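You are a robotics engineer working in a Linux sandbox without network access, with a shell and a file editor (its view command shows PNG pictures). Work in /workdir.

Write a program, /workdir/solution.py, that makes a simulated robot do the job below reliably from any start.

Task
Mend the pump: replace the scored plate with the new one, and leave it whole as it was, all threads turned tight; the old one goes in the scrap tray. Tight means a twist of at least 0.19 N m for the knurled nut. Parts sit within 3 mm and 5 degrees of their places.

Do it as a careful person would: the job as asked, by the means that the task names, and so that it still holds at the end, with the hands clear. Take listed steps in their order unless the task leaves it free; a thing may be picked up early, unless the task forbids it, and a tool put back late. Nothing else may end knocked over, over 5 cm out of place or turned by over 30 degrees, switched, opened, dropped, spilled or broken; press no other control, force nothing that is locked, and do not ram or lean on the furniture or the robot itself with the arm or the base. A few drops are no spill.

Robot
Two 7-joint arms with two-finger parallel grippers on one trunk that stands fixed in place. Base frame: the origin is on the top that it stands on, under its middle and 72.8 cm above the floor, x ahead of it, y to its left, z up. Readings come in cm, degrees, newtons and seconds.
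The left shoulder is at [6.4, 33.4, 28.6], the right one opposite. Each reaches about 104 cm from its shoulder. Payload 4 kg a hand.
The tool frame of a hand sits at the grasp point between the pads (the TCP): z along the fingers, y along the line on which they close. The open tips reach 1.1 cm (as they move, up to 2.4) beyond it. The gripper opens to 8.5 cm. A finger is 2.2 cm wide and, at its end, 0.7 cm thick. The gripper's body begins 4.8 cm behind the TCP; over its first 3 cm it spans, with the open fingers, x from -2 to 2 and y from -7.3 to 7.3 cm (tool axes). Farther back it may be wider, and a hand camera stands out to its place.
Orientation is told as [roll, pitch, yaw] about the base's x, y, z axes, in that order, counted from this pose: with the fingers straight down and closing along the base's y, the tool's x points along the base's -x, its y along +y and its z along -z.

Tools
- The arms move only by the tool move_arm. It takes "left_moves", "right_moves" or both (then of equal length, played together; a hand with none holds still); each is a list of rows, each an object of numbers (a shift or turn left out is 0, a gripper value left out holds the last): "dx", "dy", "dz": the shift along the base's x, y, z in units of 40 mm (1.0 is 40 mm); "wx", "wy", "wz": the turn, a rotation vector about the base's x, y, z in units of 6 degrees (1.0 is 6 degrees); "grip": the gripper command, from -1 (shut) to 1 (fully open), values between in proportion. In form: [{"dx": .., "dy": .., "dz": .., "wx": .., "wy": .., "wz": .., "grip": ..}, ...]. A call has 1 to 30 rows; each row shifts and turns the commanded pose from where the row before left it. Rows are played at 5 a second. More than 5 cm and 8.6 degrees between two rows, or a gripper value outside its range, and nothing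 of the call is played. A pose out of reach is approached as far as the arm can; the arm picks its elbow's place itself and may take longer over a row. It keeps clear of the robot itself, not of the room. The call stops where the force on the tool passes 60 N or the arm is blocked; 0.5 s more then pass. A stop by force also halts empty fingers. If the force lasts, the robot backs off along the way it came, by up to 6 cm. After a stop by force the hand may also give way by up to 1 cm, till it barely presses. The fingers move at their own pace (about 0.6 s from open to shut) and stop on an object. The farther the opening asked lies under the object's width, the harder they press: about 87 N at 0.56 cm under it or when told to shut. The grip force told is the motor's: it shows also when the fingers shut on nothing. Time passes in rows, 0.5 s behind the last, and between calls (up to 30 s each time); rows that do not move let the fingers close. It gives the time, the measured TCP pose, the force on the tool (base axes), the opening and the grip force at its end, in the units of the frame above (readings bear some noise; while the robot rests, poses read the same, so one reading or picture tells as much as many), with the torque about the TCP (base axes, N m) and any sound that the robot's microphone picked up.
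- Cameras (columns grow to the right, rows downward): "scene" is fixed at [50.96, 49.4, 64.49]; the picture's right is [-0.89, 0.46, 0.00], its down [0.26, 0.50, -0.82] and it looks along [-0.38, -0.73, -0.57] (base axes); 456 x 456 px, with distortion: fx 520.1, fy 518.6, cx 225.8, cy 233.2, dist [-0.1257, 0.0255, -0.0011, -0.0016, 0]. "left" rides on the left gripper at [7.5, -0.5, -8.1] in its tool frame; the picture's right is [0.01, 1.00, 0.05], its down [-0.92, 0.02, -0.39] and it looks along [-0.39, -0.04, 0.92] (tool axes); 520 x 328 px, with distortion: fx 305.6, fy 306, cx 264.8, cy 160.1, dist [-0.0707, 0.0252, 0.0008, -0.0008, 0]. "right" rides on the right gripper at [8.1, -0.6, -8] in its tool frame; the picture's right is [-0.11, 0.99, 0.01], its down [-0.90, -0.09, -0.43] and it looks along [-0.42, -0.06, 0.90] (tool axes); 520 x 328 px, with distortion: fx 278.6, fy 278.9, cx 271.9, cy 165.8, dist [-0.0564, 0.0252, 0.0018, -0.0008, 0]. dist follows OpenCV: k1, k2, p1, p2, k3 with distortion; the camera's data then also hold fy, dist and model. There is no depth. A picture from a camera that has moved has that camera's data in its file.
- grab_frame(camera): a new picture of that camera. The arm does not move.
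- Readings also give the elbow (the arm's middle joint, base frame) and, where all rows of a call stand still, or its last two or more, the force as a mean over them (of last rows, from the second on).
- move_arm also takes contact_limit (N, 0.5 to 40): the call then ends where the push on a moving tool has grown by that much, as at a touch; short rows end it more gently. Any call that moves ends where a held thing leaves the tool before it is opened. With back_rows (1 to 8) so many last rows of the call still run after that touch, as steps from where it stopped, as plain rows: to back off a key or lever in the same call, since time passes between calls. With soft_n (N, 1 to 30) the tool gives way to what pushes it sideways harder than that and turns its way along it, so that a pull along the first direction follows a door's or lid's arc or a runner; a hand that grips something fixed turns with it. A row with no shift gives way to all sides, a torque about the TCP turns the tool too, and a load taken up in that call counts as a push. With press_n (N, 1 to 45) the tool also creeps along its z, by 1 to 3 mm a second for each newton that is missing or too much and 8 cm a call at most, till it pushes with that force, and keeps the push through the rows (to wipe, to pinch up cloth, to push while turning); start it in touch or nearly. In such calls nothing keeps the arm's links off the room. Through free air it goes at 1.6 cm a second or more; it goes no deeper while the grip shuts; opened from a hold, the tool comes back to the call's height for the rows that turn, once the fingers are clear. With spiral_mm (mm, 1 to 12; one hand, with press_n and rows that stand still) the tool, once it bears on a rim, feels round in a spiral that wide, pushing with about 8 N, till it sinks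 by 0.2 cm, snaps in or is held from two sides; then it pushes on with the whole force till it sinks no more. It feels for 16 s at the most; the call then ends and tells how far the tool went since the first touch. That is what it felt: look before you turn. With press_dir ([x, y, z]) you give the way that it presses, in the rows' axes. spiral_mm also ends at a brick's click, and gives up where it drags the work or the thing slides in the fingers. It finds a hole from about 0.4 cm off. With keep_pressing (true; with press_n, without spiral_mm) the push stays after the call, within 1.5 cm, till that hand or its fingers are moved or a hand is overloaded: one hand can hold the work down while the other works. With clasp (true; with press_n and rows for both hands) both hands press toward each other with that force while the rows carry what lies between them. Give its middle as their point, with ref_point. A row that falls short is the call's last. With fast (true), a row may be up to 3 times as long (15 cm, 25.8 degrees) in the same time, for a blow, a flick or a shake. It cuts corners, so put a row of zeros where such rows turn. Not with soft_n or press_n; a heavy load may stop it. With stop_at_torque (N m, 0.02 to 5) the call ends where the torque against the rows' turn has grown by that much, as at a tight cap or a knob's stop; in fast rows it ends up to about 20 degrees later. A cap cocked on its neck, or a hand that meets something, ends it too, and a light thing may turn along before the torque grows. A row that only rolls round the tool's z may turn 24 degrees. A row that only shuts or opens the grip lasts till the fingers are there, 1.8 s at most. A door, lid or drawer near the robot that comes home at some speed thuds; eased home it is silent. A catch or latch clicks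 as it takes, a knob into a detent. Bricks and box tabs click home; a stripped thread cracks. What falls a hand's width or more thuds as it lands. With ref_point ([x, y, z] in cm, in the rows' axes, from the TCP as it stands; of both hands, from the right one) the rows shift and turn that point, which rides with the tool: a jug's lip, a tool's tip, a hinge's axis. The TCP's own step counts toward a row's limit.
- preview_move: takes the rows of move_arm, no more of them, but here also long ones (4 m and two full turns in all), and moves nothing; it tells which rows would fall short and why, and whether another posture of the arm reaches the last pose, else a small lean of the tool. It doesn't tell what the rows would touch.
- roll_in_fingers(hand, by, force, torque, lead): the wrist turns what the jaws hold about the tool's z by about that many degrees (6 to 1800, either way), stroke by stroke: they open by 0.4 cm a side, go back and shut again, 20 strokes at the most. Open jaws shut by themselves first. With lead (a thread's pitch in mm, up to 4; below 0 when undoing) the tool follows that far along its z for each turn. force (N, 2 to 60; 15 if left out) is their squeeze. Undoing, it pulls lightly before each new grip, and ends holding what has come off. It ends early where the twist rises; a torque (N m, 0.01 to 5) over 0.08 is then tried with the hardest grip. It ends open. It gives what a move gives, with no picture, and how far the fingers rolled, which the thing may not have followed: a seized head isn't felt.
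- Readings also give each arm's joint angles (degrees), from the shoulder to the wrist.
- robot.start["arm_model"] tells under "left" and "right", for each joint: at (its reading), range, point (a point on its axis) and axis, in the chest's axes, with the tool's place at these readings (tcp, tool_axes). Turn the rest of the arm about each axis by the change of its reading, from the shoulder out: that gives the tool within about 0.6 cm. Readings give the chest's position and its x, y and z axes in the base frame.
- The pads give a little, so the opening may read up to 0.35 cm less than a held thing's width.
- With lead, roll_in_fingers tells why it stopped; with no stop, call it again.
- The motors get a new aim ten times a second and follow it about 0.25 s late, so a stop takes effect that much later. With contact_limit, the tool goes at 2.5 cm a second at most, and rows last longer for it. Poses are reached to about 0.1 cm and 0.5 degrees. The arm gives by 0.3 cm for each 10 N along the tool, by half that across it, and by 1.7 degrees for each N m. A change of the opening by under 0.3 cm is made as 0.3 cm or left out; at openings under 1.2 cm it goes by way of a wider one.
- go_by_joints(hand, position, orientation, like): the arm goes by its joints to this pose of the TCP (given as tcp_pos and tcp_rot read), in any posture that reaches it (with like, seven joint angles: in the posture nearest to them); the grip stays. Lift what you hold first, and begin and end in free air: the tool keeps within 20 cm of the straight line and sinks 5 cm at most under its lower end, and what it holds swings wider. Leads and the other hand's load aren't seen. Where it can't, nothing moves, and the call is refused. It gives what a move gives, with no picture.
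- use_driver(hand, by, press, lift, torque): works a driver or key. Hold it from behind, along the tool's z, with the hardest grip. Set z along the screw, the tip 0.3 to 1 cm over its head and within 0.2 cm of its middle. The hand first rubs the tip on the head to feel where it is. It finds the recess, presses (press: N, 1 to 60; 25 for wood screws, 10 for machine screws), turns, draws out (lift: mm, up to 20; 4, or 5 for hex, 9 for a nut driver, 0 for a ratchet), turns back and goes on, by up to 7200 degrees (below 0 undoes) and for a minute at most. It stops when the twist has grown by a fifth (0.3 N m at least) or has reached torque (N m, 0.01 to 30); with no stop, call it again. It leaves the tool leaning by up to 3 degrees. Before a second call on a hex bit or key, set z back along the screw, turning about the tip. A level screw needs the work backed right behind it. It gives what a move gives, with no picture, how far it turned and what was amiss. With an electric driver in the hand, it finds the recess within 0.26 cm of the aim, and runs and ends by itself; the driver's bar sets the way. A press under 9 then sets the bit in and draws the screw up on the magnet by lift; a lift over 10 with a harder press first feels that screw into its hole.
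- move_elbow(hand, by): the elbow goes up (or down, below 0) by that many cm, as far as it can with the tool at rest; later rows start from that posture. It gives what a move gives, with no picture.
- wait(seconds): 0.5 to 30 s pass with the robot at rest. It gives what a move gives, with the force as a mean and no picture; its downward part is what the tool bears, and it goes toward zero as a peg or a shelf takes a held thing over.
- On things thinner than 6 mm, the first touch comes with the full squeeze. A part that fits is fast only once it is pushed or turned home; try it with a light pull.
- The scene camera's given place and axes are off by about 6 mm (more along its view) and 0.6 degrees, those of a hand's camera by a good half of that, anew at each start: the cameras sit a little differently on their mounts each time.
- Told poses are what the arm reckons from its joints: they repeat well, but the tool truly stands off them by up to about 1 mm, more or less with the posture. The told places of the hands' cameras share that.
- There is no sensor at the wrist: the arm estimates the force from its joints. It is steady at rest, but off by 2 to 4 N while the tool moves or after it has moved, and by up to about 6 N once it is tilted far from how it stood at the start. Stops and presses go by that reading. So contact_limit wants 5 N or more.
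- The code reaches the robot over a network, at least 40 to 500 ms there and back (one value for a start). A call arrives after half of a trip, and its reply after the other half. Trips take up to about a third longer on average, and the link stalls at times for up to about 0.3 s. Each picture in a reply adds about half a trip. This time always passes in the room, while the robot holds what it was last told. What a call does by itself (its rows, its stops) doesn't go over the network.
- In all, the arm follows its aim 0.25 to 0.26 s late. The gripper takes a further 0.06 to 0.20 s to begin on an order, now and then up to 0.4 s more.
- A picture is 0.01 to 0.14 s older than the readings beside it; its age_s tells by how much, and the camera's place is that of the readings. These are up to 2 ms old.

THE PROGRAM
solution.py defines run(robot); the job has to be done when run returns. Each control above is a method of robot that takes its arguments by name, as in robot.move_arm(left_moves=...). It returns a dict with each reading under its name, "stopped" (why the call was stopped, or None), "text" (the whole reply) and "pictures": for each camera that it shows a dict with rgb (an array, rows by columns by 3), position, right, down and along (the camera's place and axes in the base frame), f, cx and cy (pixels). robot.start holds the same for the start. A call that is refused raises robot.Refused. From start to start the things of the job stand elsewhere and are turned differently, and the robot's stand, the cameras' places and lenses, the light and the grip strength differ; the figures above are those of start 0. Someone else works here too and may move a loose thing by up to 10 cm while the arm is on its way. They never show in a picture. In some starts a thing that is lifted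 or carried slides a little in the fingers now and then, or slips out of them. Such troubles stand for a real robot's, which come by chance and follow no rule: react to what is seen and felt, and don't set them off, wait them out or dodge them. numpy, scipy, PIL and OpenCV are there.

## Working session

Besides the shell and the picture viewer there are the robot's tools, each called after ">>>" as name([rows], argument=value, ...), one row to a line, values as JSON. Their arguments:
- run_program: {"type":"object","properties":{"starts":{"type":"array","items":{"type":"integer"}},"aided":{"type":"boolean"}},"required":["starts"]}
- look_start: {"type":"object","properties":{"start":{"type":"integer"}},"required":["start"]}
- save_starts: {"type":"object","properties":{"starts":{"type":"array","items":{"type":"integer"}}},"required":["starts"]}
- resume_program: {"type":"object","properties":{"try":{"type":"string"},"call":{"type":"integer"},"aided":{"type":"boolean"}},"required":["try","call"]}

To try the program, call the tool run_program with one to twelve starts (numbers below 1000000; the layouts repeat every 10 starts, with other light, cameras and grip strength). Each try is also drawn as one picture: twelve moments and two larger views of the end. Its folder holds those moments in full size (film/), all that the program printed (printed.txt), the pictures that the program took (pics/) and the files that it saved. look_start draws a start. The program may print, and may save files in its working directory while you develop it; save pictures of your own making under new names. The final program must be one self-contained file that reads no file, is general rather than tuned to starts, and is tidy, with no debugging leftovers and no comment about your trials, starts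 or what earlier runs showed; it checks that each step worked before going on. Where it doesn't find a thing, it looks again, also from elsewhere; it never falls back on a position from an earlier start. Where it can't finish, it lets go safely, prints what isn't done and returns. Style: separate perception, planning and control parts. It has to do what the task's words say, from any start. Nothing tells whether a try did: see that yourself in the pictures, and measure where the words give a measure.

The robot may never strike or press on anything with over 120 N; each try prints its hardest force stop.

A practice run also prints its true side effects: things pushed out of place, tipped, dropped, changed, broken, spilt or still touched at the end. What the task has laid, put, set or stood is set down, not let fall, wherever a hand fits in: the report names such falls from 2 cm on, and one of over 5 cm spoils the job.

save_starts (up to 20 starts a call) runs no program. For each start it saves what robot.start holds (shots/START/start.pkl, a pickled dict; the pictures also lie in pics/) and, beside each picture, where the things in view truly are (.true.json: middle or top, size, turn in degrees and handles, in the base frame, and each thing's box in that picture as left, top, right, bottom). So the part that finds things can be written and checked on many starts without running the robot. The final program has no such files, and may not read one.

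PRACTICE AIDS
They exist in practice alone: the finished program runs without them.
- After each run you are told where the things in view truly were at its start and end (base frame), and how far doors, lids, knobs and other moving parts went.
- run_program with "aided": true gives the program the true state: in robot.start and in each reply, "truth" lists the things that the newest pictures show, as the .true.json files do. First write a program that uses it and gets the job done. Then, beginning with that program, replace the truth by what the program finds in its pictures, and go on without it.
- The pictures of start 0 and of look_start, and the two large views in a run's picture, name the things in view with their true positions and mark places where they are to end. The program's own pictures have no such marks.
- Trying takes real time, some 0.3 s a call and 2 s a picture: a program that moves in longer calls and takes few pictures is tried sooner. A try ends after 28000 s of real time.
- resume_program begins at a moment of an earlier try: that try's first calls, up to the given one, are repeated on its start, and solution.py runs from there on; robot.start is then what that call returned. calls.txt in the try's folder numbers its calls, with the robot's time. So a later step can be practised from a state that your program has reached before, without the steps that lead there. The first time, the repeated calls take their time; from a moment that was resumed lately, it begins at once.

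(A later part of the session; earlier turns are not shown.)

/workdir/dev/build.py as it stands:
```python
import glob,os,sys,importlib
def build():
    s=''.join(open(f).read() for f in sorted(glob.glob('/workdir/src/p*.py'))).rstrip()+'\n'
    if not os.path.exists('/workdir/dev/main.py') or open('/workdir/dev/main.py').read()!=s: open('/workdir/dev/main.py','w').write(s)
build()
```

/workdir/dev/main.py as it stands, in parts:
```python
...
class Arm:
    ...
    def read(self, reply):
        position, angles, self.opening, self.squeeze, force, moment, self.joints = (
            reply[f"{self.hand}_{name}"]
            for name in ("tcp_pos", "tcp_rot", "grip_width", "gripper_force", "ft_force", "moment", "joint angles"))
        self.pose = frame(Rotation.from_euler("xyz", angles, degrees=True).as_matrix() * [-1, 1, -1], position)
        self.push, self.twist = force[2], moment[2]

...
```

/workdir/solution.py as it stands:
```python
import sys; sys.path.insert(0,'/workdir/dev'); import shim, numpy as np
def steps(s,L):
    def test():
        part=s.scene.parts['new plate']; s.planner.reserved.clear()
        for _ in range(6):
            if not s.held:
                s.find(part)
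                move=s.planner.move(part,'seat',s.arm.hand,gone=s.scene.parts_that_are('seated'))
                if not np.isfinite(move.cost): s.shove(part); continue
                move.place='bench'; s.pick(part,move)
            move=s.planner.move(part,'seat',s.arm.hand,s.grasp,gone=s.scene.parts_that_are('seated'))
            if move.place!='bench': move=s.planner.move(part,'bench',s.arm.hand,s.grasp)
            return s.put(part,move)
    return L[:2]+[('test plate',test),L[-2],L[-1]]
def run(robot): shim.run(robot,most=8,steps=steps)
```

```bash
cd /workdir && cat src/p1_shapes.py | sed -n 150,300p
```

```text
        picked = picked[~self.hides(points[picked], eye)]
        return np.stack([points, points + 0.02 * along], 1)[picked]

    @cached_property
    def patches(self):
        """Points on the faces that have the shape's main colour."""
        ring = at_height(direction(np.arange(0, 360, 90)) * self.spacing, 0.0)
        points = []
        for prism in self.solids:
            if prism.colour == self.colour:
                level = (prism.low + prism.high) / 2
                spots = at_height(disc_of_points(self.radius, self.radius / 4), level)
                spots = spots[prism.contains(spots, 0) & self.contains(spots[:, None] + ring).all(1), :2]
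                points += [at_height(spots, prism.low), at_height(spots, prism.high)]
                if prism.radius:
                    points.append(at_height(prism.outline, level))
        return np.vstack(points)

    def patches_from(self, eye):
        return self.patches[~self.hides(self.patches, eye)]

    def sketch_from(self, eye):
        """A few edges and patches as seen from about this direction."""
        key = tuple(np.round(6 * unit(eye - self.middle)))
        if key not in self.sketches:
            self.sketches[key] = self.edges_from(eye, 110 + 8 * len(self.prisms)), self.patches_from(eye)
        return self.sketches[key]

    @cached_property
    def hull(self):
        """A sparse set of points all round the shape, for clearance checks."""
        points = np.vstack([self.corners, self.edges[0]])
        return points[np.unique(np.round(points / min(1.5, self.radius / 2)), axis=0, return_index=True)[1]]

    @cached_property
    def core(self):
        """The hull drawn in a little, so that a pose that is slightly off doesn't reach into a wall."""
        return self.hull - 0.3 * unit(self.hull - self.middle)


# The pump's design, at its nominal size. Its x axis runs from the drive gear to the idler.
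STUD_X, AXLE_X = 5.67, 1.42
STUD_TOP, SHAFT_TOP, CASE_TOP, COVER_TOP = 8.58, 9.5, 5.55, 7.27
THREAD_PITCH, THREAD_LENGTH = 0.125, 0.87

PUMP_BASE = [
    block(17.97, 9.46, 0.12, 0.9, "green", bevel=0.29),
    block(14.05, 4.41, 0.9, 3.365, "grey", bevel=0.21),
    *[cylinder(0.92, 0.9, 1.04, "black", x, y) for x, y in SQUARE * [7.74, 3.59]],
    *[cylinder(0.75, 3.365, top, "grey", side * x, bevel=0.11)
      for x, top in ((STUD_X, STUD_TOP), (AXLE_X, 5.32)) for side in (-1, 1)],
]
GEAR = [
    cylinder(2.17, 0, 1.42, "black"),
    cylinder(1.51, 1.42, 3.085, "grey", bevel=0.13),
    *spokes(10, [(1.03, 0.166), (1.43, 0.204), (1.665, 0.03)], 0, 1.42, "black"),
]
SHAFT = [cylinder(1.11, 3.085, 5.44, "grey", bevel=0.13)]
NUT = [cylinder(2.61, 0.54, 1.48, "brass", bevel=0.09), cylinder(1.4, 0, 0.54, "brass"), cylinder(0.88, 0, 1.48)]
COUPLING = [
    cylinder(2.44, 0.04, 2.42, "grey", bevel=0.09),
    cylinder(1.22, 0.04, 2.42),
    *spokes(3, [(0.715, 0.26), (1.12, 0.26)], 2.42, 3.04, "grey"),
]


@dataclass
class Design:
    """What a part is like, where it sits in the pump, and where the fingers take it."""
    prisms: list
    seat: np.ndarray  # its pose in the pump
    entry: float  # the level in the pump where it meets what it slides onto
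    period: float  # the turn after which it looks the same
    width: float  # between the fingers
    grip_level: float = 0.08  # how far down the fingers go
    grip_top: float = 0.0  # where the cylinder ends that they hold
    pinch: float = 0.3  # how far behind the fingertips its axis crosses the pads
    tipped: tuple = ()  # the tilts that it can rest at on its side


def plate_design(wide, thick, bore, colour, level, entry):
    holes = [cylinder(diameter, 0, thick, x=side * x)
             for diameter, x in ((0.77, STUD_X), (bore, AXLE_X)) for side in (-1, 1)]
    return Design([block(14.0, wide, 0, thick, colour), *holes], shift(z=level), entry, 180, wide)


DESIGNS = {  # from the bottom of the stack to its top
    "scored plate": plate_design(4.65, 0.61, 0.77, "brown", 3.39, STUD_TOP),
    "new plate": plate_design(4.65, 0.61, 0.77, "brass", 3.39, STUD_TOP),
    "gear case": plate_design(4.94, 1.48, 3.42, "grey", 4.05, STUD_TOP),
    "drive gear": Design(GEAR + SHAFT, shift(-AXLE_X, 0, 4.06), CASE_TOP, 36, 1.51, 1.65, 3.0, 0.7, (90, 105)),
    "idler gear": Design(GEAR, shift(AXLE_X, 0, 4.06) @ turn(z=18), CASE_TOP, 36, 1.51, 1.65, 3.0, 0.7, (90, 118)),
    "seal plate": plate_design(5.22, 0.51, 1.55, "orange", 5.57, SHAFT_TOP),
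    "cover": plate_design(5.5, 1.095, 1.55, "green", 6.14, SHAFT_TOP),
    "first nut": Design(NUT, shift(STUD_X, 0, COVER_TOP), STUD_TOP, 15, 2.61, 0.5, 1.48, 0.5, (90, 50)),
    "second nut": Design(NUT, shift(-STUD_X, 0, COVER_TOP), STUD_TOP, 15, 2.61, 0.5, 1.48, 0.5, (90, 50)),
    "coupling": Design(COUPLING, shift(-AXLE_X, 0, COVER_TOP), SHAFT_TOP, 120, 2.44, 0.5, 2.42, 0.8, (90,)),
}


TRAY_HEIGHT, TRAY_WALL = 3.4, 0.3
STAND_WIDTH, STAND_DEPTH, STAND_HEIGHT, STAND_SLOPE = 44.0, 24.0, 30.0, 1.8  # of the leaflet's stand
REST_HEIGHT, REST_SIZES = 2.0, (0.94, 0.97, 1.0, 1.03, 1.06)  # of the loose rest that the new plate comes on
REST = Design([block(11.0, 5.95, 0, 0.4, "brass"), *[block(1.25, 3.5, 0.4, 1.5, "brass").placed(shift(x)) for x in (-4, 4)]],
              seat=np.eye(4), entry=0, period=180, width=5.95)


def tray_shape(long, wide):
    """An open box. Its walls are prisms of their own, so that a map of heights shows its inside."""
    walls = [block(span, TRAY_WALL, 0, TRAY_HEIGHT, "red").placed(turn(z=90 * k) @ shift(y=(other - TRAY_WALL) / 2))
             for k, (span, other) in enumerate([(long, wide), (wide, long)] * 2)]
    return Shape([block(long, wide, 0, TRAY_WALL, "red"), *walls])


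# The robot. Its arms stand on two columns, and a pole between them leans back.
COLUMNS = {"left": np.array([6.0, 33.0]), "right": np.array([6.0, -33.0])}
SHOULDER_LEVEL, UPPER_ARM, FOREARM, WRIST_TO_TCP = 28.6, 42.08, 31.43, 30.95
FULLY_OPEN, NEARLY_SHUT = 8.5, 0.8
NO_LOAD = np.zeros((0, 3))
TRUNK = [
    *[cylinder(9.8, 0, 150, "grey", *column) for column in COLUMNS.values()],
    *[block(10.8, 10.8, 0, 0.6, "black").placed(shift(*column)) for column in COLUMNS.values()],
    cylinder(11.4, 0, 5, "black"),
    block(20, 5.6, 0, 10, "black").placed(shift(-2.5)),
    *[cylinder(5.6, 0, 150, "black", x) for x in range(-15, 1, 3)],
]


def fingertip(opening):
    """How far the fingertips reach beyond the TCP at this opening."""
    return 1.1 + 0.922 * (np.sqrt(5.71 ** 2 - (opening / 2 - 0.49) ** 2) - 4.3)


def finger_pieces(opening):
    """The fingers and their links as convex bodies in the tool's frame, each with eight corners."""
    inner, tip = opening / 2, fingertip(opening)
    sections = [np.array([(x, y, z) for x in (-half, half) for y in span]) for half, span, z in (
        (1.1, (inner, inner + 0.7), tip),
        (1.1, (inner, inner + 1.1), tip - 1.9),
        (1.1, (inner, inner + 2.0), tip - 3.8),
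        (1.5, (inner, inner + 3.1), tip - 5.0),
        (2.0, (0.0, 6.4 + 0.1 * opening), -5.5))]
    return [np.vstack(pair) * [1, side, 1] for pair in zip(sections, sections[1:]) for side in (1, -1)]
```

```bash
cd /workdir && cp -r src /tmp/src_033 && cp dev/main.py solution.py && cp solution.py /tmp/solution_033.py && python - <<'E'
import ast,sys
src=open('/workdir/solution.py').read(); t=ast.parse(src)
names={}
for n in ast.walk(t):
    if isinstance(n,(ast.FunctionDef,ast.ClassDef)): names[n.name]=n.lineno
for n in t.body:
    if isinstance(n,ast.Assign):
        for x in ast.walk(n.targets[0]):
            if isinstance(x,ast.Name): names[x.id]=n.lineno
import re
for k,l in names.items():
    if len(re.findall(r'\b'+k+r'\b',src))<2: print('unused',k,l)
for m in ('contextlib','copy','itertools','cached_property','least_squares'): print(m,len(re.findall(r'\b'+m+r'\b',src)))
print([l for l in src.split('\n') if 'open(' in l or 'pickle' in l])
E
```

```text
contextlib 10
copy 5
itertools 9
cached_property 16
least_squares 2
[]
```

>>> run_program(starts=[400,401,402,403,404,405,406,407,408,409,413])

```text
start 400: the program ran to its end; ended at 2556 s after 1354 calls; force stops 0; side effects: none; picture: runs/033_start400/film.png
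truly, at the start (base frame, cm): new plate middle [12.1, 4.7, 1.0], turned 94.0 degrees; gear case middle [20.1, -22.8, 4.2], turned 94.0 degrees; seal plate middle [20.1, -22.8, 5.3], turned 94.0 degrees; pump cover middle [20.1, -22.8, 6.2], turned 94.0 degrees; shaft coupling middle [20.2, -24.3, 8.4], turned 94.0 degrees; knurled nut middle [20.5, -28.8, 7.7], turned 158.0 degrees; knurled nut middle [19.7, -16.9, 7.7], turned -59.0 degrees; scored plate middle [20.1, -22.8, 3.1], turned 94.0 degrees; scrap tray top [3.8, -57.4, -0.5], turned 59.0 degrees
truly, at the end (base frame, cm): new plate middle [20.2, -22.9, 3.1], turned 94.0 degrees; gear case middle [20.2, -22.9, 4.2], turned 94.0 degrees; seal plate middle [20.2, -22.8, 5.3], turned 94.0 degrees; pump cover middle [20.2, -22.8, 6.2], turned 94.0 degrees; shaft coupling middle [20.4, -24.4, 8.4], turned 94.0 degrees; knurled nut middle [20.6, -28.8, 7.6], turned 107.0 degrees; knurled nut middle [19.8, -16.9, 7.6], turned -170.0 degrees; scored plate middle [3.6, -57.5, -0.1], turned -121.0 degrees; scrap tray top [3.8, -57.4, -0.5], turned 59.0 degrees
Trying anew, as a part slipped out of the fingers.
Trying anew, as a part slipped out of the fingers.
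The second nut is tight: it bore 0.44 N m.
The first nut is tight: it bore 0.34 N m.
Trying anew, as the coupling isn't where it was.
The pump is mended.

start 401: the program ran to its end; ended at 2152 s after 1172 calls; force stops 0; side effects: none; picture: runs/033_start401/film.png
truly, at the start (base frame, cm): new plate middle [9.9, 15.8, 0.5], turned 101.0 degrees; gear case middle [21.8, -10.3, 4.0], turned 102.0 degrees; seal plate middle [21.8, -10.3, 5.1], turned 102.0 degrees; pump cover middle [21.8, -10.3, 5.9], turned 102.0 degrees; shaft coupling middle [22.1, -11.7, 8.0], turned 102.0 degrees; knurled nut middle [23.0, -15.8, 7.4], turned -57.0 degrees; knurled nut middle [20.6, -4.8, 7.4], turned 8.0 degrees; scored plate middle [21.8, -10.3, 2.9], turned 102.0 degrees; scrap tray middle [22.0, -34.8, 1.0], turned 90.0 degrees; pump base middle [21.8, -10.3, 3.5], turned 102.0 degrees
truly, at the end (base frame, cm): new plate middle [21.9, -10.3, 2.9], turned 102.0 degrees; gear case middle [21.8, -10.3, 4.0], turned 102.0 degrees; seal plate middle [21.8, -10.4, 5.1], turned 102.0 degrees; pump cover middle [21.8, -10.3, 5.9], turned 102.0 degrees; shaft coupling middle [22.1, -11.7, 8.0], turned 102.0 degrees; knurled nut middle [23.0, -15.8, 7.2], turned -177.0 degrees; knurled nut middle [20.7, -4.8, 7.2], turned -118.0 degrees; scored plate middle [22.0, -34.8, 0.0], turned 90.0 degrees; scrap tray top [22.0, -34.8, -0.4], turned 90.0 degrees
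The second nut is tight: it bore 0.43 N m.
The first nut is tight: it bore 0.49 N m.
The pump is mended.

start 402: the program ran to its end; ended at 3476 s after 2161 calls; force stops 0; side effects: none; picture: runs/033_start402/film.png
truly, at the start (base frame, cm): new plate middle [39.8, -49.7, 0.9], turned -53.0 degrees; gear case middle [18.0, -31.3, 4.1], turned -52.0 degrees; idler gear middle [18.9, -32.4, 4.9], turned -34.0 degrees; seal plate middle [18.0, -31.3, 5.1], turned -52.0 degrees; pump cover middle [18.0, -31.3, 6.0], turned -52.0 degrees; shaft coupling middle [17.2, -30.2, 8.1], turned -52.0 degrees; knurled nut middle [14.6, -26.9, 7.3], turned -52.0 degrees; knurled nut middle [21.4, -35.7, 7.4], turned 108.0 degrees; scored plate middle [18.0, -31.3, 3.1], turned -52.0 degrees; pump leaflet middle [50.2, -18.2, 12.4], turned -60.0 degrees; plate rest middle [36.6, -42.8, 0.2], turned -102.0 degrees; scrap tray middle [14.6, 4.2, 1.2], turned -48.0 degrees; pump base middle [18.0, -31.3, 3.6], turned -52.0 degrees
truly, at the end (base frame, cm): new plate middle [18.2, -31.3, 3.1], turned -52.0 degrees; gear case middle [18.1, -31.3, 4.1], turned -52.0 degrees; idler gear middle [19.0, -32.4, 4.9], turned 39.0 degrees; seal plate middle [18.1, -31.3, 5.1], turned -52.0 degrees; pump cover middle [18.1, -31.3, 6.0], turned -52.0 degrees; shaft coupling middle [17.3, -30.2, 8.0], turned -172.0 degrees; knurled nut middle [14.7, -26.9, 7.3], turned -145.0 degrees; knurled nut middle [21.5, -35.7, 7.3], turned -66.0 degrees; scored plate middle [15.1, 3.5, 0.2], turned -47.0 degrees; scrap tray top [14.6, 4.2, -0.2], turned -48.0 degrees
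Trying anew, as a part slipped out of the fingers.
Trying anew, as the new plate doesn't go into its seat.
Trying anew, as the idler gear isn't where it was.
Trying anew, as a part slipped out of the fingers.
Trying anew, as the seal plate doesn't go into its seat.
Trying anew, as the cover has moved.
The second nut is tight: it bore 0.45 N m.
Trying anew, as the first nut doesn't get tight.
Trying anew, as the first nut doesn't get tight.
The first nut is tight: it bore 0.48 N m.
Trying anew, as the coupling isn't where it was.
The pump is mended.

start 403: the program ran to its end; ended at 1750 s after 1131 calls; force stops 0; side effects: none; picture: runs/033_start403/film.png
truly, at the start (base frame, cm): new plate middle [5.3, 12.9, 0.3], turned -142.0 degrees; gear case middle [22.5, 35.7, 4.5], turned -139.0 degrees; seal plate middle [22.5, 35.7, 5.5], turned -139.0 degrees; pump cover middle [22.5, 35.7, 6.4], turned -139.0 degrees; shaft coupling middle [23.6, 36.6, 8.5], turned -139.0 degrees; knurled nut middle [26.8, 39.4, 7.7], turned -139.0 degrees; knurled nut middle [18.2, 32.0, 7.8], turned 84.0 degrees; scored plate middle [22.5, 35.7, 3.4], turned -139.0 degrees; scrap tray top [43.4, 62.0, 0.1], turned -110.0 degrees; pump leaflet middle [46.0, 16.5, 13.9], turned -148.0 degrees; scrap tray middle [43.4, 62.0, 1.4], turned -110.0 degrees; pump base middle [22.5, 35.7, 4.0], turned -139.0 degrees
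truly, at the end (base frame, cm): new plate middle [22.6, 35.8, 3.4], turned -139.0 degrees; gear case middle [22.5, 35.8, 4.5], turned -139.0 degrees; idler gear middle [21.5, 34.9, 5.3], turned -119.0 degrees; seal plate middle [22.6, 35.8, 5.5], turned -139.0 degrees; pump cover middle [22.6, 35.9, 6.4], turned -139.0 degrees; shaft coupling middle [23.7, 36.7, 8.5], turned -139.0 degrees; knurled nut middle [26.8, 39.5, 7.7], turned -80.0 degrees; knurled nut middle [18.3, 32.1, 7.7], turned -145.0 degrees; scored plate middle [43.4, 62.1, 0.4], turned -110.0 degrees; scrap tray top [43.4, 62.0, 0.1], turned -110.0 degrees; pump leaflet middle [46.0, 16.5, 13.9], turned -148.0 degrees
The second nut is tight: it bore 0.47 N m.
The first nut is tight: it bore 0.49 N m.
The pump is mended.

start 404: the program ran to its end; ended at 1778 s after 1140 calls; force stops 0; side effects: none; picture: runs/033_start404/film.png
truly, at the start (base frame, cm): new plate middle [7.1, 12.2, 0.9], turned 101.0 degrees; gear case middle [18.8, -14.0, 4.4], turned 102.0 degrees; pump cover middle [18.8, -14.0, 6.3], turned 102.0 degrees; shaft coupling middle [19.1, -15.4, 8.5], turned 102.0 degrees; knurled nut middle [20.0, -19.6, 7.7], turned -137.0 degrees; knurled nut middle [17.6, -8.3, 7.8], turned 52.0 degrees; scrap tray top [22.3, -39.4, -0.1], turned 109.0 degrees; scrap tray middle [22.3, -39.4, 1.2], turned 109.0 degrees
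truly, at the end (base frame, cm): gear case middle [18.8, -13.9, 4.4], turned 102.0 degrees; pump cover middle [18.8, -14.0, 6.3], turned 102.0 degrees; shaft coupling middle [19.1, -15.3, 8.5], turned 103.0 degrees; knurled nut middle [20.0, -19.6, 7.6], turned -96.0 degrees; knurled nut middle [17.6, -8.3, 7.6], turned 92.0 degrees; scored plate middle [22.6, -40.4, 0.2], turned -70.0 degrees; scrap tray top [22.3, -39.5, -0.1], turned 109.0 degrees
The second nut is tight: it bore 0.64 N m.
The first nut is tight: it bore 0.66 N m.
The pump is mended.

start 405: the program ran to its end; ended at 1985 s after 1267 calls; force stops 0; side effects: none; picture: runs/033_start405/film.png
truly, at the start (base frame, cm): new plate middle [7.3, 16.0, 1.4], turned 85.0 degrees; gear case middle [10.9, -12.4, 4.4], turned 85.0 degrees; idler gear middle [11.1, -11.0, 5.2], turned 103.0 degrees; pump cover middle [10.9, -12.4, 6.2], turned 85.0 degrees; shaft coupling middle [10.8, -13.8, 8.3], turned 85.0 degrees; knurled nut middle [10.5, -18.0, 7.7], turned -93.0 degrees; knurled nut middle [11.4, -6.8, 7.5], turned 85.0 degrees; scrap tray top [20.9, -40.1, 0.0], turned 86.0 degrees; scrap tray middle [20.9, -40.1, 1.3], turned 86.0 degrees
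truly, at the end (base frame, cm): new plate middle [11.0, -12.3, 3.3], turned 85.0 degrees; gear case middle [11.0, -12.3, 4.4], turned 86.0 degrees; drive gear middle [10.9, -13.7, 6.3], turned 85.0 degrees; idler gear middle [11.1, -10.9, 5.2], turned 104.0 degrees; seal plate middle [11.0, -12.3, 5.4], turned 85.0 degrees; pump cover middle [11.0, -12.3, 6.2], turned 85.0 degrees; shaft coupling middle [10.9, -13.8, 8.3], turned 85.0 degrees; knurled nut middle [10.5, -17.9, 7.5], turned 50.0 degrees; knurled nut middle [11.4, -6.8, 7.5], turned -9.0 degrees; scored plate middle [21.0, -39.3, 0.3], turned 86.0 degrees; scrap tray top [21.0, -40.1, 0.0], turned 86.0 degrees
Trying anew, as the seal plate isn't where it was.
The second nut is tight: it bore 0.87 N m.
The first nut is tight: it bore 0.78 N m.
The pump is mended.

start 406: the program ran to its end; ended at 2379 s after 1462 calls; force stops 0; side effects: none; picture: runs/033_start406/film.png
truly, at the start (base frame, cm): new plate middle [20.2, -44.6, 1.7], turned -81.0 degrees; gear case middle [11.2, -17.5, 4.8], turned -83.0 degrees; seal plate middle [11.2, -17.5, 5.9], turned -83.0 degrees; pump cover middle [11.2, -17.5, 6.7], turned -83.0 degrees; shaft coupling middle [11.1, -16.1, 8.9], turned -83.0 degrees; knurled nut middle [10.6, -11.8, 8.1], turned -83.0 degrees; knurled nut middle [11.9, -23.2, 8.2], turned 125.0 degrees; scored plate middle [11.2, -17.5, 3.7], turned -83.0 degrees; scrap tray top [17.1, 8.7, 0.3], turned -103.0 degrees; pump leaflet middle [47.5, -25.4, 13.9], turned -85.0 degrees; plate rest middle [19.4, -47.7, 0.8], turned -140.0 degrees
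truly, at the end (base frame, cm): new plate middle [11.3, -17.5, 3.7], turned -83.0 degrees; gear case middle [11.3, -17.4, 4.8], turned -83.0 degrees; drive gear middle [11.1, -16.0, 6.8], turned -84.0 degrees; idler gear middle [11.5, -18.9, 5.6], turned -62.0 degrees; seal plate middle [11.3, -17.4, 5.9], turned -83.0 degrees; pump cover middle [11.3, -17.4, 6.7], turned -83.0 degrees; shaft coupling middle [11.2, -16.0, 8.9], turned -83.0 degrees; knurled nut middle [10.6, -11.8, 8.0], turned -158.0 degrees; knurled nut middle [12.0, -23.1, 8.0], turned 153.0 degrees; scored plate middle [17.0, 7.8, 0.7], turned -104.0 degrees; scrap tray top [17.1, 8.7, 0.3], turned -103.0 degrees; scrap tray middle [17.1, 8.7, 1.6], turned -103.0 degrees
Trying anew, as the new plate isn't where it was.
Trying anew, as the new plate doesn't go into its seat.
Trying anew, as the gear case isn't where it was.
The second nut is tight: it bore 0.47 N m.
The first nut is tight: it bore 0.40 N m.
The pump is mended.

start 407: the program ran to its end; ended at 2125 s after 1260 calls; force stops 0; side effects: none; picture: runs/033_start407/film.png
truly, at the start (base frame, cm): new plate middle [12.8, 11.4, 1.5], turned 81.0 degrees; gear case middle [14.9, -17.1, 4.9], turned 82.0 degrees; seal plate middle [14.9, -17.1, 5.9], turned 82.0 degrees; pump cover middle [14.9, -17.1, 6.8], turned 82.0 degrees; shaft coupling middle [14.7, -18.6, 9.1], turned 82.0 degrees; knurled nut middle [14.1, -23.0, 8.5], turned 178.0 degrees; knurled nut middle [15.7, -11.3, 8.3], turned -108.0 degrees; scored plate middle [14.9, -17.1, 3.7], turned 82.0 degrees; scrap tray top [25.4, -47.1, 0.2], turned 96.0 degrees; scrap tray middle [25.4, -47.1, 1.6], turned 96.0 degrees; pump base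 middle [14.9, -17.1, 4.3], turned 82.0 degrees
truly, at the end (base frame, cm): new plate middle [14.8, -17.2, 3.7], turned 82.0 degrees; gear case middle [14.8, -17.2, 4.9], turned 82.0 degrees; idler gear middle [15.0, -15.7, 5.7], turned 100.0 degrees; seal plate middle [14.7, -17.2, 5.9], turned 82.0 degrees; pump cover middle [14.8, -17.2, 6.8], turned 82.0 degrees; shaft coupling middle [14.5, -18.7, 9.1], turned 81.0 degrees; knurled nut middle [13.9, -23.1, 8.2], turned 138.0 degrees; knurled nut middle [15.6, -11.3, 8.2], turned 163.0 degrees; scored plate middle [25.0, -45.1, 0.6], turned 96.0 degrees; scrap tray top [25.4, -47.1, 0.2], turned 96.0 degrees
The second nut is tight: it bore 1.26 N m.
The first nut is tight: it bore 0.61 N m.
The pump is mended.

start 408: the program ran to its end; ended at 2639 s after 1279 calls; force stops 0; side effects: none; picture: runs/033_start408/film.png
truly, at the start (base frame, cm): new plate middle [10.6, 3.9, 0.0], turned 99.0 degrees; gear case middle [21.5, -22.6, 4.4], turned 100.0 degrees; seal plate middle [21.5, -22.6, 5.5], turned 100.0 degrees; pump cover middle [21.5, -22.6, 6.4], turned 100.0 degrees; shaft coupling middle [21.8, -24.0, 8.6], turned 100.0 degrees; knurled nut middle [22.6, -28.4, 7.9], turned 70.0 degrees; knurled nut middle [20.5, -16.8, 8.0], turned 102.0 degrees; scored plate middle [21.5, -22.6, 3.3], turned 100.0 degrees; scrap tray top [18.8, -56.5, -0.2], turned 83.0 degrees; scrap tray middle [18.8, -56.5, 1.3], turned 83.0 degrees; pump base middle [21.5, -22.6, 3.9], turned 100.0 degrees
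truly, at the end (base frame, cm): new plate middle [21.6, -22.6, 3.3], turned 100.0 degrees; gear case middle [21.6, -22.6, 4.4], turned 100.0 degrees; seal plate middle [21.5, -22.6, 5.5], turned 100.0 degrees; pump cover middle [21.5, -22.6, 6.4], turned 100.0 degrees; shaft coupling middle [21.8, -24.1, 8.6], turned 101.0 degrees; knurled nut middle [22.6, -28.4, 7.8], turned -125.0 degrees; knurled nut middle [20.6, -16.8, 7.8], turned 146.0 degrees; scored plate middle [18.9, -56.5, 0.2], turned -97.0 degrees; scrap tray top [18.8, -56.5, -0.2], turned 83.0 degrees
Trying anew, as the gear case doesn't go into its seat.
Trying anew, as a part slipped out of the fingers.
Trying anew, as the cover doesn't go into its seat.
The second nut is tight: it bore 0.53 N m.
The first nut is tight: it bore 0.49 N m.
The pump is mended.

start 409: the program ran to its end; ended at 1921 s after 1182 calls; force stops 0; side effects: none; picture: runs/033_start409/film.png
truly, at the start (base frame, cm): new plate middle [18.4, -22.6, 0.7], turned -96.0 degrees; gear case middle [14.2, 5.7, 3.9], turned -94.0 degrees; idler gear middle [14.1, 4.3, 4.7], turned -76.0 degrees; seal plate middle [14.2, 5.7, 4.9], turned -94.0 degrees; pump cover middle [14.2, 5.7, 5.7], turned -94.0 degrees; shaft coupling middle [14.3, 7.1, 7.8], turned -94.0 degrees; knurled nut middle [14.6, 11.3, 7.3], turned -163.0 degrees; knurled nut middle [13.9, 0.1, 7.1], turned 105.0 degrees; scored plate middle [14.2, 5.7, 2.8], turned -94.0 degrees; scrap tray top [24.6, 28.8, -0.5], turned -69.0 degrees; pump leaflet middle [44.0, -9.0, 11.8], turned -107.0 degrees; scrap tray middle [24.6, 28.8, 0.9], turned -69.0 degrees; plate rest middle [17.4, -19.6, -0.2], turned -126.0 degrees
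truly, at the end (base frame, cm): new plate middle [14.1, 5.6, 2.8], turned -94.0 degrees; gear case middle [14.2, 5.6, 3.9], turned -94.0 degrees; drive gear middle [14.2, 7.0, 5.8], turned -94.0 degrees; idler gear middle [14.1, 4.3, 4.7], turned -76.0 degrees; seal plate middle [14.1, 5.7, 4.9], turned -94.0 degrees; pump cover middle [14.2, 5.6, 5.7], turned -94.0 degrees; shaft coupling middle [14.2, 7.0, 7.8], turned -94.0 degrees; knurled nut middle [14.6, 11.2, 7.0], turned 121.0 degrees; knurled nut middle [13.7, 0.1, 7.0], turned 67.0 degrees; scored plate middle [24.6, 28.8, -0.1], turned -69.0 degrees; scrap tray top [24.6, 28.8, -0.5], turned -69.0 degrees; pump leaflet middle [44.0, -9.0, 11.8], turned -107.0 degrees
The second nut is tight: it bore 0.43 N m.
The first nut is tight: it bore 0.57 N m.
The pump is mended.

start 413: the program ran to its end; ended at 1801 s after 1186 calls; force stops 0; side effects: gp body was pushed out of place; picture: runs/033_start413/film.png
truly, at the start (base frame, cm): new plate middle [5.4, 12.9, 0.3], turned -142.0 degrees; gear case middle [22.5, 35.7, 4.5], turned -139.0 degrees; seal plate middle [22.5, 35.7, 5.5], turned -139.0 degrees; pump cover middle [22.5, 35.7, 6.4], turned -139.0 degrees; shaft coupling middle [23.6, 36.6, 8.5], turned -139.0 degrees; knurled nut middle [26.8, 39.4, 7.7], turned -139.0 degrees; knurled nut middle [18.2, 32.0, 7.8], turned 84.0 degrees; scored plate middle [22.5, 35.7, 3.4], turned -139.0 degrees; scrap tray top [43.4, 62.0, 0.1], turned -110.0 degrees; pump leaflet middle [46.0, 16.5, 13.9], turned -148.0 degrees; scrap tray middle [43.4, 62.0, 1.4], turned -110.0 degrees; pump base middle [22.5, 35.7, 4.0], turned -139.0 degrees
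truly, at the end (base frame, cm): new plate middle [31.3, 43.0, 3.4], turned 177.0 degrees; gear case middle [31.3, 43.0, 4.5], turned 176.0 degrees; drive gear middle [32.7, 42.9, 6.5], turned 177.0 degrees; idler gear middle [29.9, 43.1, 5.3], turned -168.0 degrees; seal plate middle [31.3, 43.0, 5.5], turned 176.0 degrees; pump cover middle [31.2, 43.0, 6.4], turned 177.0 degrees; shaft coupling middle [46.0, 45.0, 1.2], turned 143.0 degrees; knurled nut middle [36.9, 42.6, 7.7], turned -53.0 degrees; knurled nut middle [25.6, 43.3, 7.7], turned -21.0 degrees; scored plate middle [43.5, 62.1, 0.4], turned -110.0 degrees; scrap tray top [43.4, 62.0, 0.1], turned -110.0 degrees; pump base middle [31.3, 43.0, 4.0], turned 176.0 degrees; scrap tray middle [43.4, 62.0, 1.4], turned -110.0 degrees
Trying anew, as a part slipped out of the fingers.
Trying anew, as the gear case doesn't go into its seat.
The second nut is tight: it bore 0.69 N m.
Trying anew, as there is no room to turn the first nut.
Trying anew, as there is no room to turn the first nut.
Trying anew, as there is no room to turn the first nut.
Trying anew, as there is no room to turn the first nut.
Trying anew, as there is no room to turn the first nut.
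Trying anew, as there is no room to turn the first nut.
Trying anew, as there is no room to turn the first nut.
Trying anew, as there is no room to turn the first nut.
Trying anew, as there is no room to turn the first nut.
Trying anew, as there is no room to turn the first nut.
Trying anew, as there is no room to turn the first nut.
Trying anew, as there is no room to turn the first nut.
Trying anew, as there is no room to turn the first nut.
Trying anew, as there is no room to turn the first nut.
Trying anew, as there is no room to turn the first nut.
Stopped, as there is no room to turn the first nut. Not done: fit the first nut; fit the coupling; stand the pump where it stood; see that the plate rest stands where it stood; draw the hand back.
```

View /workdir/runs/033_start413/film.png

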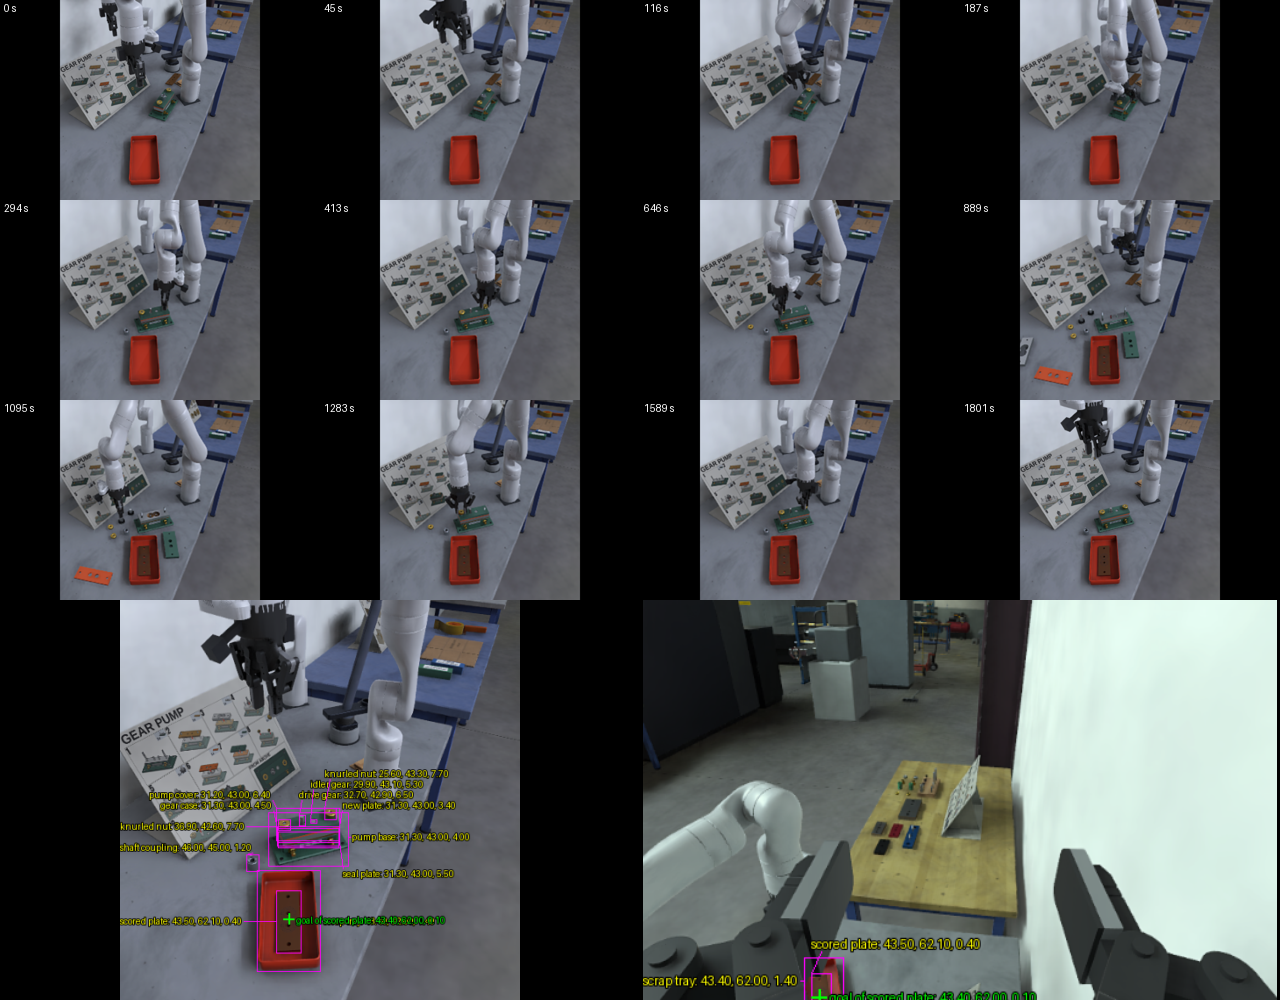

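```bash
cd /workdir && ls runs/033_start413 && tail -40 runs/033_start413/calls.txt | cut -c1-200; ls runs/033_start413/pics | tail -8
```

```text
calls.txt
film
film.png
pics
printed.txt
solution.py
1147 1765.4 s move_arm
1148 1765.5 s grab_frame
1149 1767.1 s move_arm
1150 1767.1 s grab_frame
1151 1768.7 s move_arm
1152 1768.7 s grab_frame
1153 1770.3 s move_arm
1154 1770.3 s grab_frame
1155 1771.9 s move_arm
1156 1772.0 s grab_frame
1157 1773.5 s move_arm
1158 1773.6 s grab_frame
1159 1775.1 s move_arm
1160 1775.2 s grab_frame
1161 1776.8 s move_arm
1162 1776.8 s grab_frame
1163 1778.4 s move_arm
1164 1778.5 s grab_frame
1165 1780.0 s move_arm
1166 1780.1 s grab_frame
1167 1781.6 s move_arm
1168 1781.7 s grab_frame
1169 1783.2 s move_arm
1170 1783.3 s grab_frame
1171 1784.8 s move_arm
1172 1784.9 s grab_frame
1173 1786.4 s move_arm
1174 1786.6 s grab_frame
1175 1788.2 s move_arm
1176 1788.2 s grab_frame
1177 1789.7 s move_arm
1178 1789.8 s grab_frame
1179 1791.3 s move_arm
1180 1791.4 s grab_frame
1181 1793.6 s move_arm
1182 1794.3 s move_arm
1183 1795.5 s move_arm
1184 1798.0 s move_elbow
1185 1798.0 s preview_move
1186 1801.4 s move_arm
978_left.json
978_left.png
983_left.json
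983_left.png
989_left.json
989_left.png
994_left.json
994_left.png
```

```bash
cd /workdir && cat dev/dv.py; cat dev/simplan.py | head -40; ls runs | tr '\n' ' ' | fold -w 200 | tail -12; du -sh runs; df -h /workdir | tail -1
```

```text
import sys; sys.path.insert(0,'/workdir/dev')
import build, main as M, numpy as np, cv2, json, glob, time, os
from main import *
from types import SimpleNamespace as NS
np.set_printoptions(precision=3,suppress=True,linewidth=170)
def pic(f):
    c=json.load(open(f[:-4]+'.json')); c['rgb']=cv2.imread(f)[...,::-1].copy(); return c
def truth(f):
    try: return json.load(open(f[:-4]+'.true.json')) or []
    except FileNotFoundError: return []
def tpose(t,h=None):
    return shift(*t['centre'][:2],t['centre'][2]-(h or t['size'][2])/2)@turn(z=t['yaw'])
def draw(view,items,around=(),sc=2,label=''):
    im=cv2.resize(view.picture['rgb'][...,::-1],None,fx=sc,fy=sc,interpolation=cv2.INTER_CUBIC).copy()
    cs,_=cv2.findContours(view.clear,cv2.RETR_LIST,cv2.CHAIN_APPROX_SIMPLE); cv2.drawContours(im,[(c*sc).astype(np.int32) for c in cs],-1,(255,128,0),1)
    for shape,pose in items:
        e=view.edges_of(shape,pose,[t for t in around if t.shape is not shape])
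        if not len(e): continue
        p=view.project(apply(pose,e)); o=view.edge_offsets(p,1.5)
        for (u,v),d in zip(p[:,0],o): cv2.circle(im,(int((u+.5)*sc*16-8),int((v+.5)*sc*16-8)),12,(0,255,0) if abs(d)<0.8 else (0,0,255),-1,cv2.LINE_AA,4)
    cv2.putText(im,label,(3,16),0,0.6,(0,255,255),1); return im
def crop(im,view,shape,pose,sc=2,size=480):
    p=view.project(apply(pose,shape.corners))*sc; c=(p.min(0)+p.max(0))/2; r=int(min(400,(p.max(0)-p.min(0)).max()/2*1.2+5))
    return cv2.resize(cv2.getRectSubPix(im,(2*r,2*r),tuple(map(float,np.clip(c,0,np.array(im.shape[1::-1])-1)))),(size,size),interpolation=cv2.INTER_AREA)
def mont(ims,cols,out='/workdir/dev/a.png'):
    H=max(i.shape[0] for i in ims); W=max(i.shape[1] for i in ims); rows=-(-len(ims)//cols); A=np.zeros((rows*H,cols*W,3),np.uint8)
    for k,im in enumerate(ims):
        r,c=divmod(k,cols); A[r*H:r*H+im.shape[0],c*W:c*W+im.shape[1]]=im
    cv2.imwrite(out,A)

import pickle
def Rof(rpy): return Rotation.from_euler('xyz',rpy,degrees=True).as_matrix()@np.diag([-1.,1,-1])
def load(run,opening=8.5,start=None):
    """views of an old run; the camera's place in the tool comes from the start's readings"""
    fs=sorted(glob.glob(run+'/pics/*.png')); out=[]
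    st=pickle.load(open(f'shots/{start}/start.pkl','rb')) if start is not None else None
    for cam in ('left','right','scene'):
        ps=[(f,pic(f)) for f in fs if cam in f.split('/')[-1]]
        if not ps: continue
        W=white_of([p for f,p in ps])
        if cam!='scene':
            if st: X=inverse(View(st['pictures'][cam],W).pose)@frame(Rof(st[cam+'_tcp_rot']),st[cam+'_tcp_pos'])
            else: c=View(ps[0][1],W).pose; X=inverse(c)@frame(Rof([0,0,0]),c[:3,3]+[8,0,-8.3])
        for f,p in ps:
            v=View(p,W) if cam=='scene' else View(p,W,tool=View(p,W).pose@X,opening=opening); v.f=f; v.cam=cam; out.append(v)
    return sorted(out,key=lambda v:v.f)

import shim
def view(run,f):
    if isinstance(f,int): f=glob.glob(f'{run}/pics/{f:03d}_*.png')[0]
    elif '/' not in f: f=f'{run}/pics/{f}'
    if os.path.exists(f[:-4]+'.pk'):
        w,c,t,o=pickle.load(open(f[:-4]+'.pk','rb'))
        if w is None:
            cam=f[:-4].split('_')[-1]; w=white_of([View(pic(g),None,c,*pickle.load(open(g[:-4]+'.pk','rb'))[2:]) for g in sorted(glob.glob(f'{run}/pics/*_{cam}.png')) if os.path.exists(g[:-4]+'.pk')][:4])
        v=View(pic(f),w,c,t,o); v.tool=t
    else: v=View(pic(f)); v.white=white_of([v])
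    v.f=f; return v
def seen(run):
    out=[]
    with open(run+'/seen.pkl','rb') as f:
        while True:
            try: out.append(pickle.load(f))
            except EOFError: return out
def T(f,name): return [t for t in truth(f) if t['name']==name and 'centre' in t]

def scene_at(run,n,name=None):
    """the scene as it was after picture n was used"""
    e=[x for x in seen(run) if int(x[0].split('_')[0])<=n and (name is None or x[1]==name or int(x[0].split('_')[0])<n)][-1]
    return scene_of(e)
def scene_of(e):
    sc=Scene(); sc.resize(e[3]); sc.tray.shape=tray_shape(20,12)
    for p in sc.parts.values(): p.state='lost'
    for nm,pose,st in e[4]:
        t=sc.parts.get(nm) or (sc.pump if nm=='pump' else sc.tray); t.pose=pose
        if st: t.state=st
    sc.level=sc.pump.pose[2,3]
    return sc
def show(items,cols=2,sc_=1.5):
    ims=[]
    for run,n in items:
        run='runs/'+run; sc=scene_at(run,n); v=view(run,n); th=sc.things([sc.tray])+sc.parts_that_are('held')
        ims.append(draw(v,[(t.shape,t.pose) for t in th],th,sc=sc_,label=f'{run[5:]} {n}'))
    mont(ims,cols)
import sys; sys.path.insert(0,'/workdir/dev')
from dv import *
def states(run): return sorted(glob.glob(run+'/state_*.pkl'),key=lambda f:int(f.split('_')[-1][:-4]))
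def mapimg(sc,ways=(),label=''):
    t=Terrain(sc); im=np.zeros(Map.SIZE+(3,),np.uint8); im[sc.bench.inside]=(90,60,60); im[sc.bench.free]=(170,170,170)
    c=t.clutter>sc.level; im[c]=np.clip(im[c]*0.6+(t.clutter[c]-sc.level)[:,None]*[0,0,5],0,255)
    k=t.known>sc.level+0.05; im[k]=np.clip([0,90,0]+(t.known[k]-sc.level)[:,None]*[0,18,10],0,255)
    for w,h in ways: cv2.polylines(im,[np.stack(Map.cells(w[:,:3,3])[::-1],-1).astype(np.int32)],False,(255,0,0) if h=='left' else (255,0,255),1)
    im=np.ascontiguousarray(im[10:310,60:520][::-1,::-1]); cv2.putText(im,label,(3,16),0,0.6,(0,255,255),1); return im
def remap(sc):
    sc.bench.stand=np.zeros(Map.SIZE,np.float32); sc.bench.find_stand(sc.pump.centre[:2]); sc.gauge_clutter()
def simulate(rep,verbose=True):
    sc,pl=rep.scene,rep.planner; pl.reserved={}; pl.refused=[]; t0=time.time()
    st=pl.station(); out=[f"station {st.cost:.0f} {st.hand} d={np.round(difference(st.goal,sc.pump.pose),1) if st.hand else ''}"]
    if st.hand: sc.stand_pump(st.goal)
    hand=st.hand or 'left'; ways=[]; tool=None; img=None; ok=True
    rep.reserve_room(hand)
    for n,place in [(n,'bench') for n in STRIP_ORDER]+[('scored plate','tray')]+[(n,'seat') for n in ['new plate',*STRIP_ORDER[::-1]]]:
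        p=sc.parts[n]; o=n.split()[0][:4]+':'
        if place=='seat': pl.reserved.clear()
        for k in range(3):
            m=pl.move(p,place,hand)
            if not np.isfinite(m.cost): o+='INF'; ok=False; break
            a=Terrain(sc).above(shift(z=3.5)@p.pose@m.grasp,p.width+2,NO_LOAD,False)
            if tool is not None and m.hand==hand and Terrain(sc).route(hand,tool,a,p.width+2,NO_LOAD) is None: o+='NOWAY0'; ok=False
            hand=m.hand; p.state='held'; load=apply(inverse(m.grasp),p.shape.hull); a=Terrain(sc).above(p.pose@m.grasp,p.width,load,False); l0=tilt(a@FINGERS_DOWN); p.pose=a@inverse(m.grasp)
            m2=pl.move(p,place,hand,m.grasp)
            if not np.isfinite(m2.cost): o+='INF2'; ok=False; break
            T_=Terrain(sc); b=T_.above(m2.goal@m.grasp,p.width,load,False); w=T_.route(hand,a,b,p.width,load)
            if w is None: o+='NOWAY'; ok=False
            elif place!='seat' or n=='new plate': ways.append((w,hand))
            l1=tilt(b@FINGERS_DOWN); o+=f"{hand[0]}{m.cost:.0f}"+(f"({l0:.0f},{l1:.0f})" if max(l0,l1)>1 else '')+(f"^{w[:,2,3].max():.0f}" if w is not None and w[:,2,3].max()>17 else '')
            p.pose=m2.goal; p.state='seated' if m2.place=='seat' else 'loose'; tool=Terrain(sc).above(shift(z=3.5)@m2.goal@m.grasp,p.width+2,NO_LOAD,False)
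            if m2.place==place: break
            o+='>'
        pl.reserved.pop(p,None); out.append(o)
        if n=='new plate': img=mapimg(sc,ways)
    if verbose: print(' '.join(out),f'{time.time()-t0:.0f}s')
    return ok,img
if __name__=='__main__':
002_start15 003_start0 004_start0 005_start0 006_start0 007_start0 008_start1 008_start10 008_start13 008_start15 008_start2 008_start4 008_start6 008_start7 008_start8 008_start9 009_start100 009_sta
rt110 009_start120 009_start130 009_start20 009_start30 009_start40 009_start50 009_start60 009_start70 009_start80 009_start90 010_start0 010_start20 010_start30 010_start40 011_start0 012_start0 012
_start20 012_start30 012_start40 012_start60 012_start90 013_start0 013_start20 013_start40 013_start60 014_start0 015_start0 016_start0 016_start1 016_start13 016_start2 016_start4 016_start5 016_sta
rt6 016_start7 016_start8 016_start9 017_start0 017_start1 017_start6 017_start9 018_start0 018_start1 018_start13 018_start2 018_start4 018_start5 018_start6 018_start7 018_start8 018_start9 019_star
t13 020_start200 020_start201 020_start202 020_start204 020_start205 020_start206 020_start207 020_start208 020_start209 021_start209 022_start201 023_start210 023_start211 023_start212 023_start213 0
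23_start214 023_start215 023_start216 023_start217 023_start219 024_start222 024_start225 024_start227 025_start230 025_start231 025_start232 025_start233 025_start234 025_start235 025_start236 025_st
art237 025_start238 025_start239 026_start240 026_start241 026_start242 026_start243 026_start244 026_start245 026_start246 026_start247 026_start248 026_start249 026_start253 027_start260 027_start26
1 027_start262 027_start264 027_start265 027_start266 027_start267 027_start268 027_start269 028_start262 029_start270 029_start271 029_start272 029_start274 029_start275 029_start276 029_start277 029
_start278 029_start279 029_start283 029_start286 030_start243 030_start248 030_start272 030_start278 030_start281 030_start283 030_start285 030_start286 030_start288 030_start298 031_start208 031_star
t238 031_start248 031_start268 031_start288 031_start308 031_start318 032_start208 032_start248 032_start268 032_start288 033_start400 033_start401 033_start402 033_start403 033_start404 033_start405 
033_start406 033_start407 033_start408 033_start409 033_start413 9.4G	runs
/dev/vda        252G   11G   71G  14% /
```

```bash
cd /workdir && grep -H "plan station" runs/02[3569]_*/log.txt runs/03[02]*/log.txt | awk -F: '{c[$1]++; if(c[$1]==2) print}' | sed 's/runs\///; s/\/log.txt: *plan station//' | sort -t t -k3.3 | awk '{printf "%s\n",$0}' | cut -c1-110 | awk '{k=substr($1,length($1)); print k, $0}' | sort | cut -c3- | awk '{print $1,$2,$3,$5}' | sed 's/_start/ /; s/Move(//; s/None,//' | paste - - | column -t
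```

```text
bash: column: command not found
```

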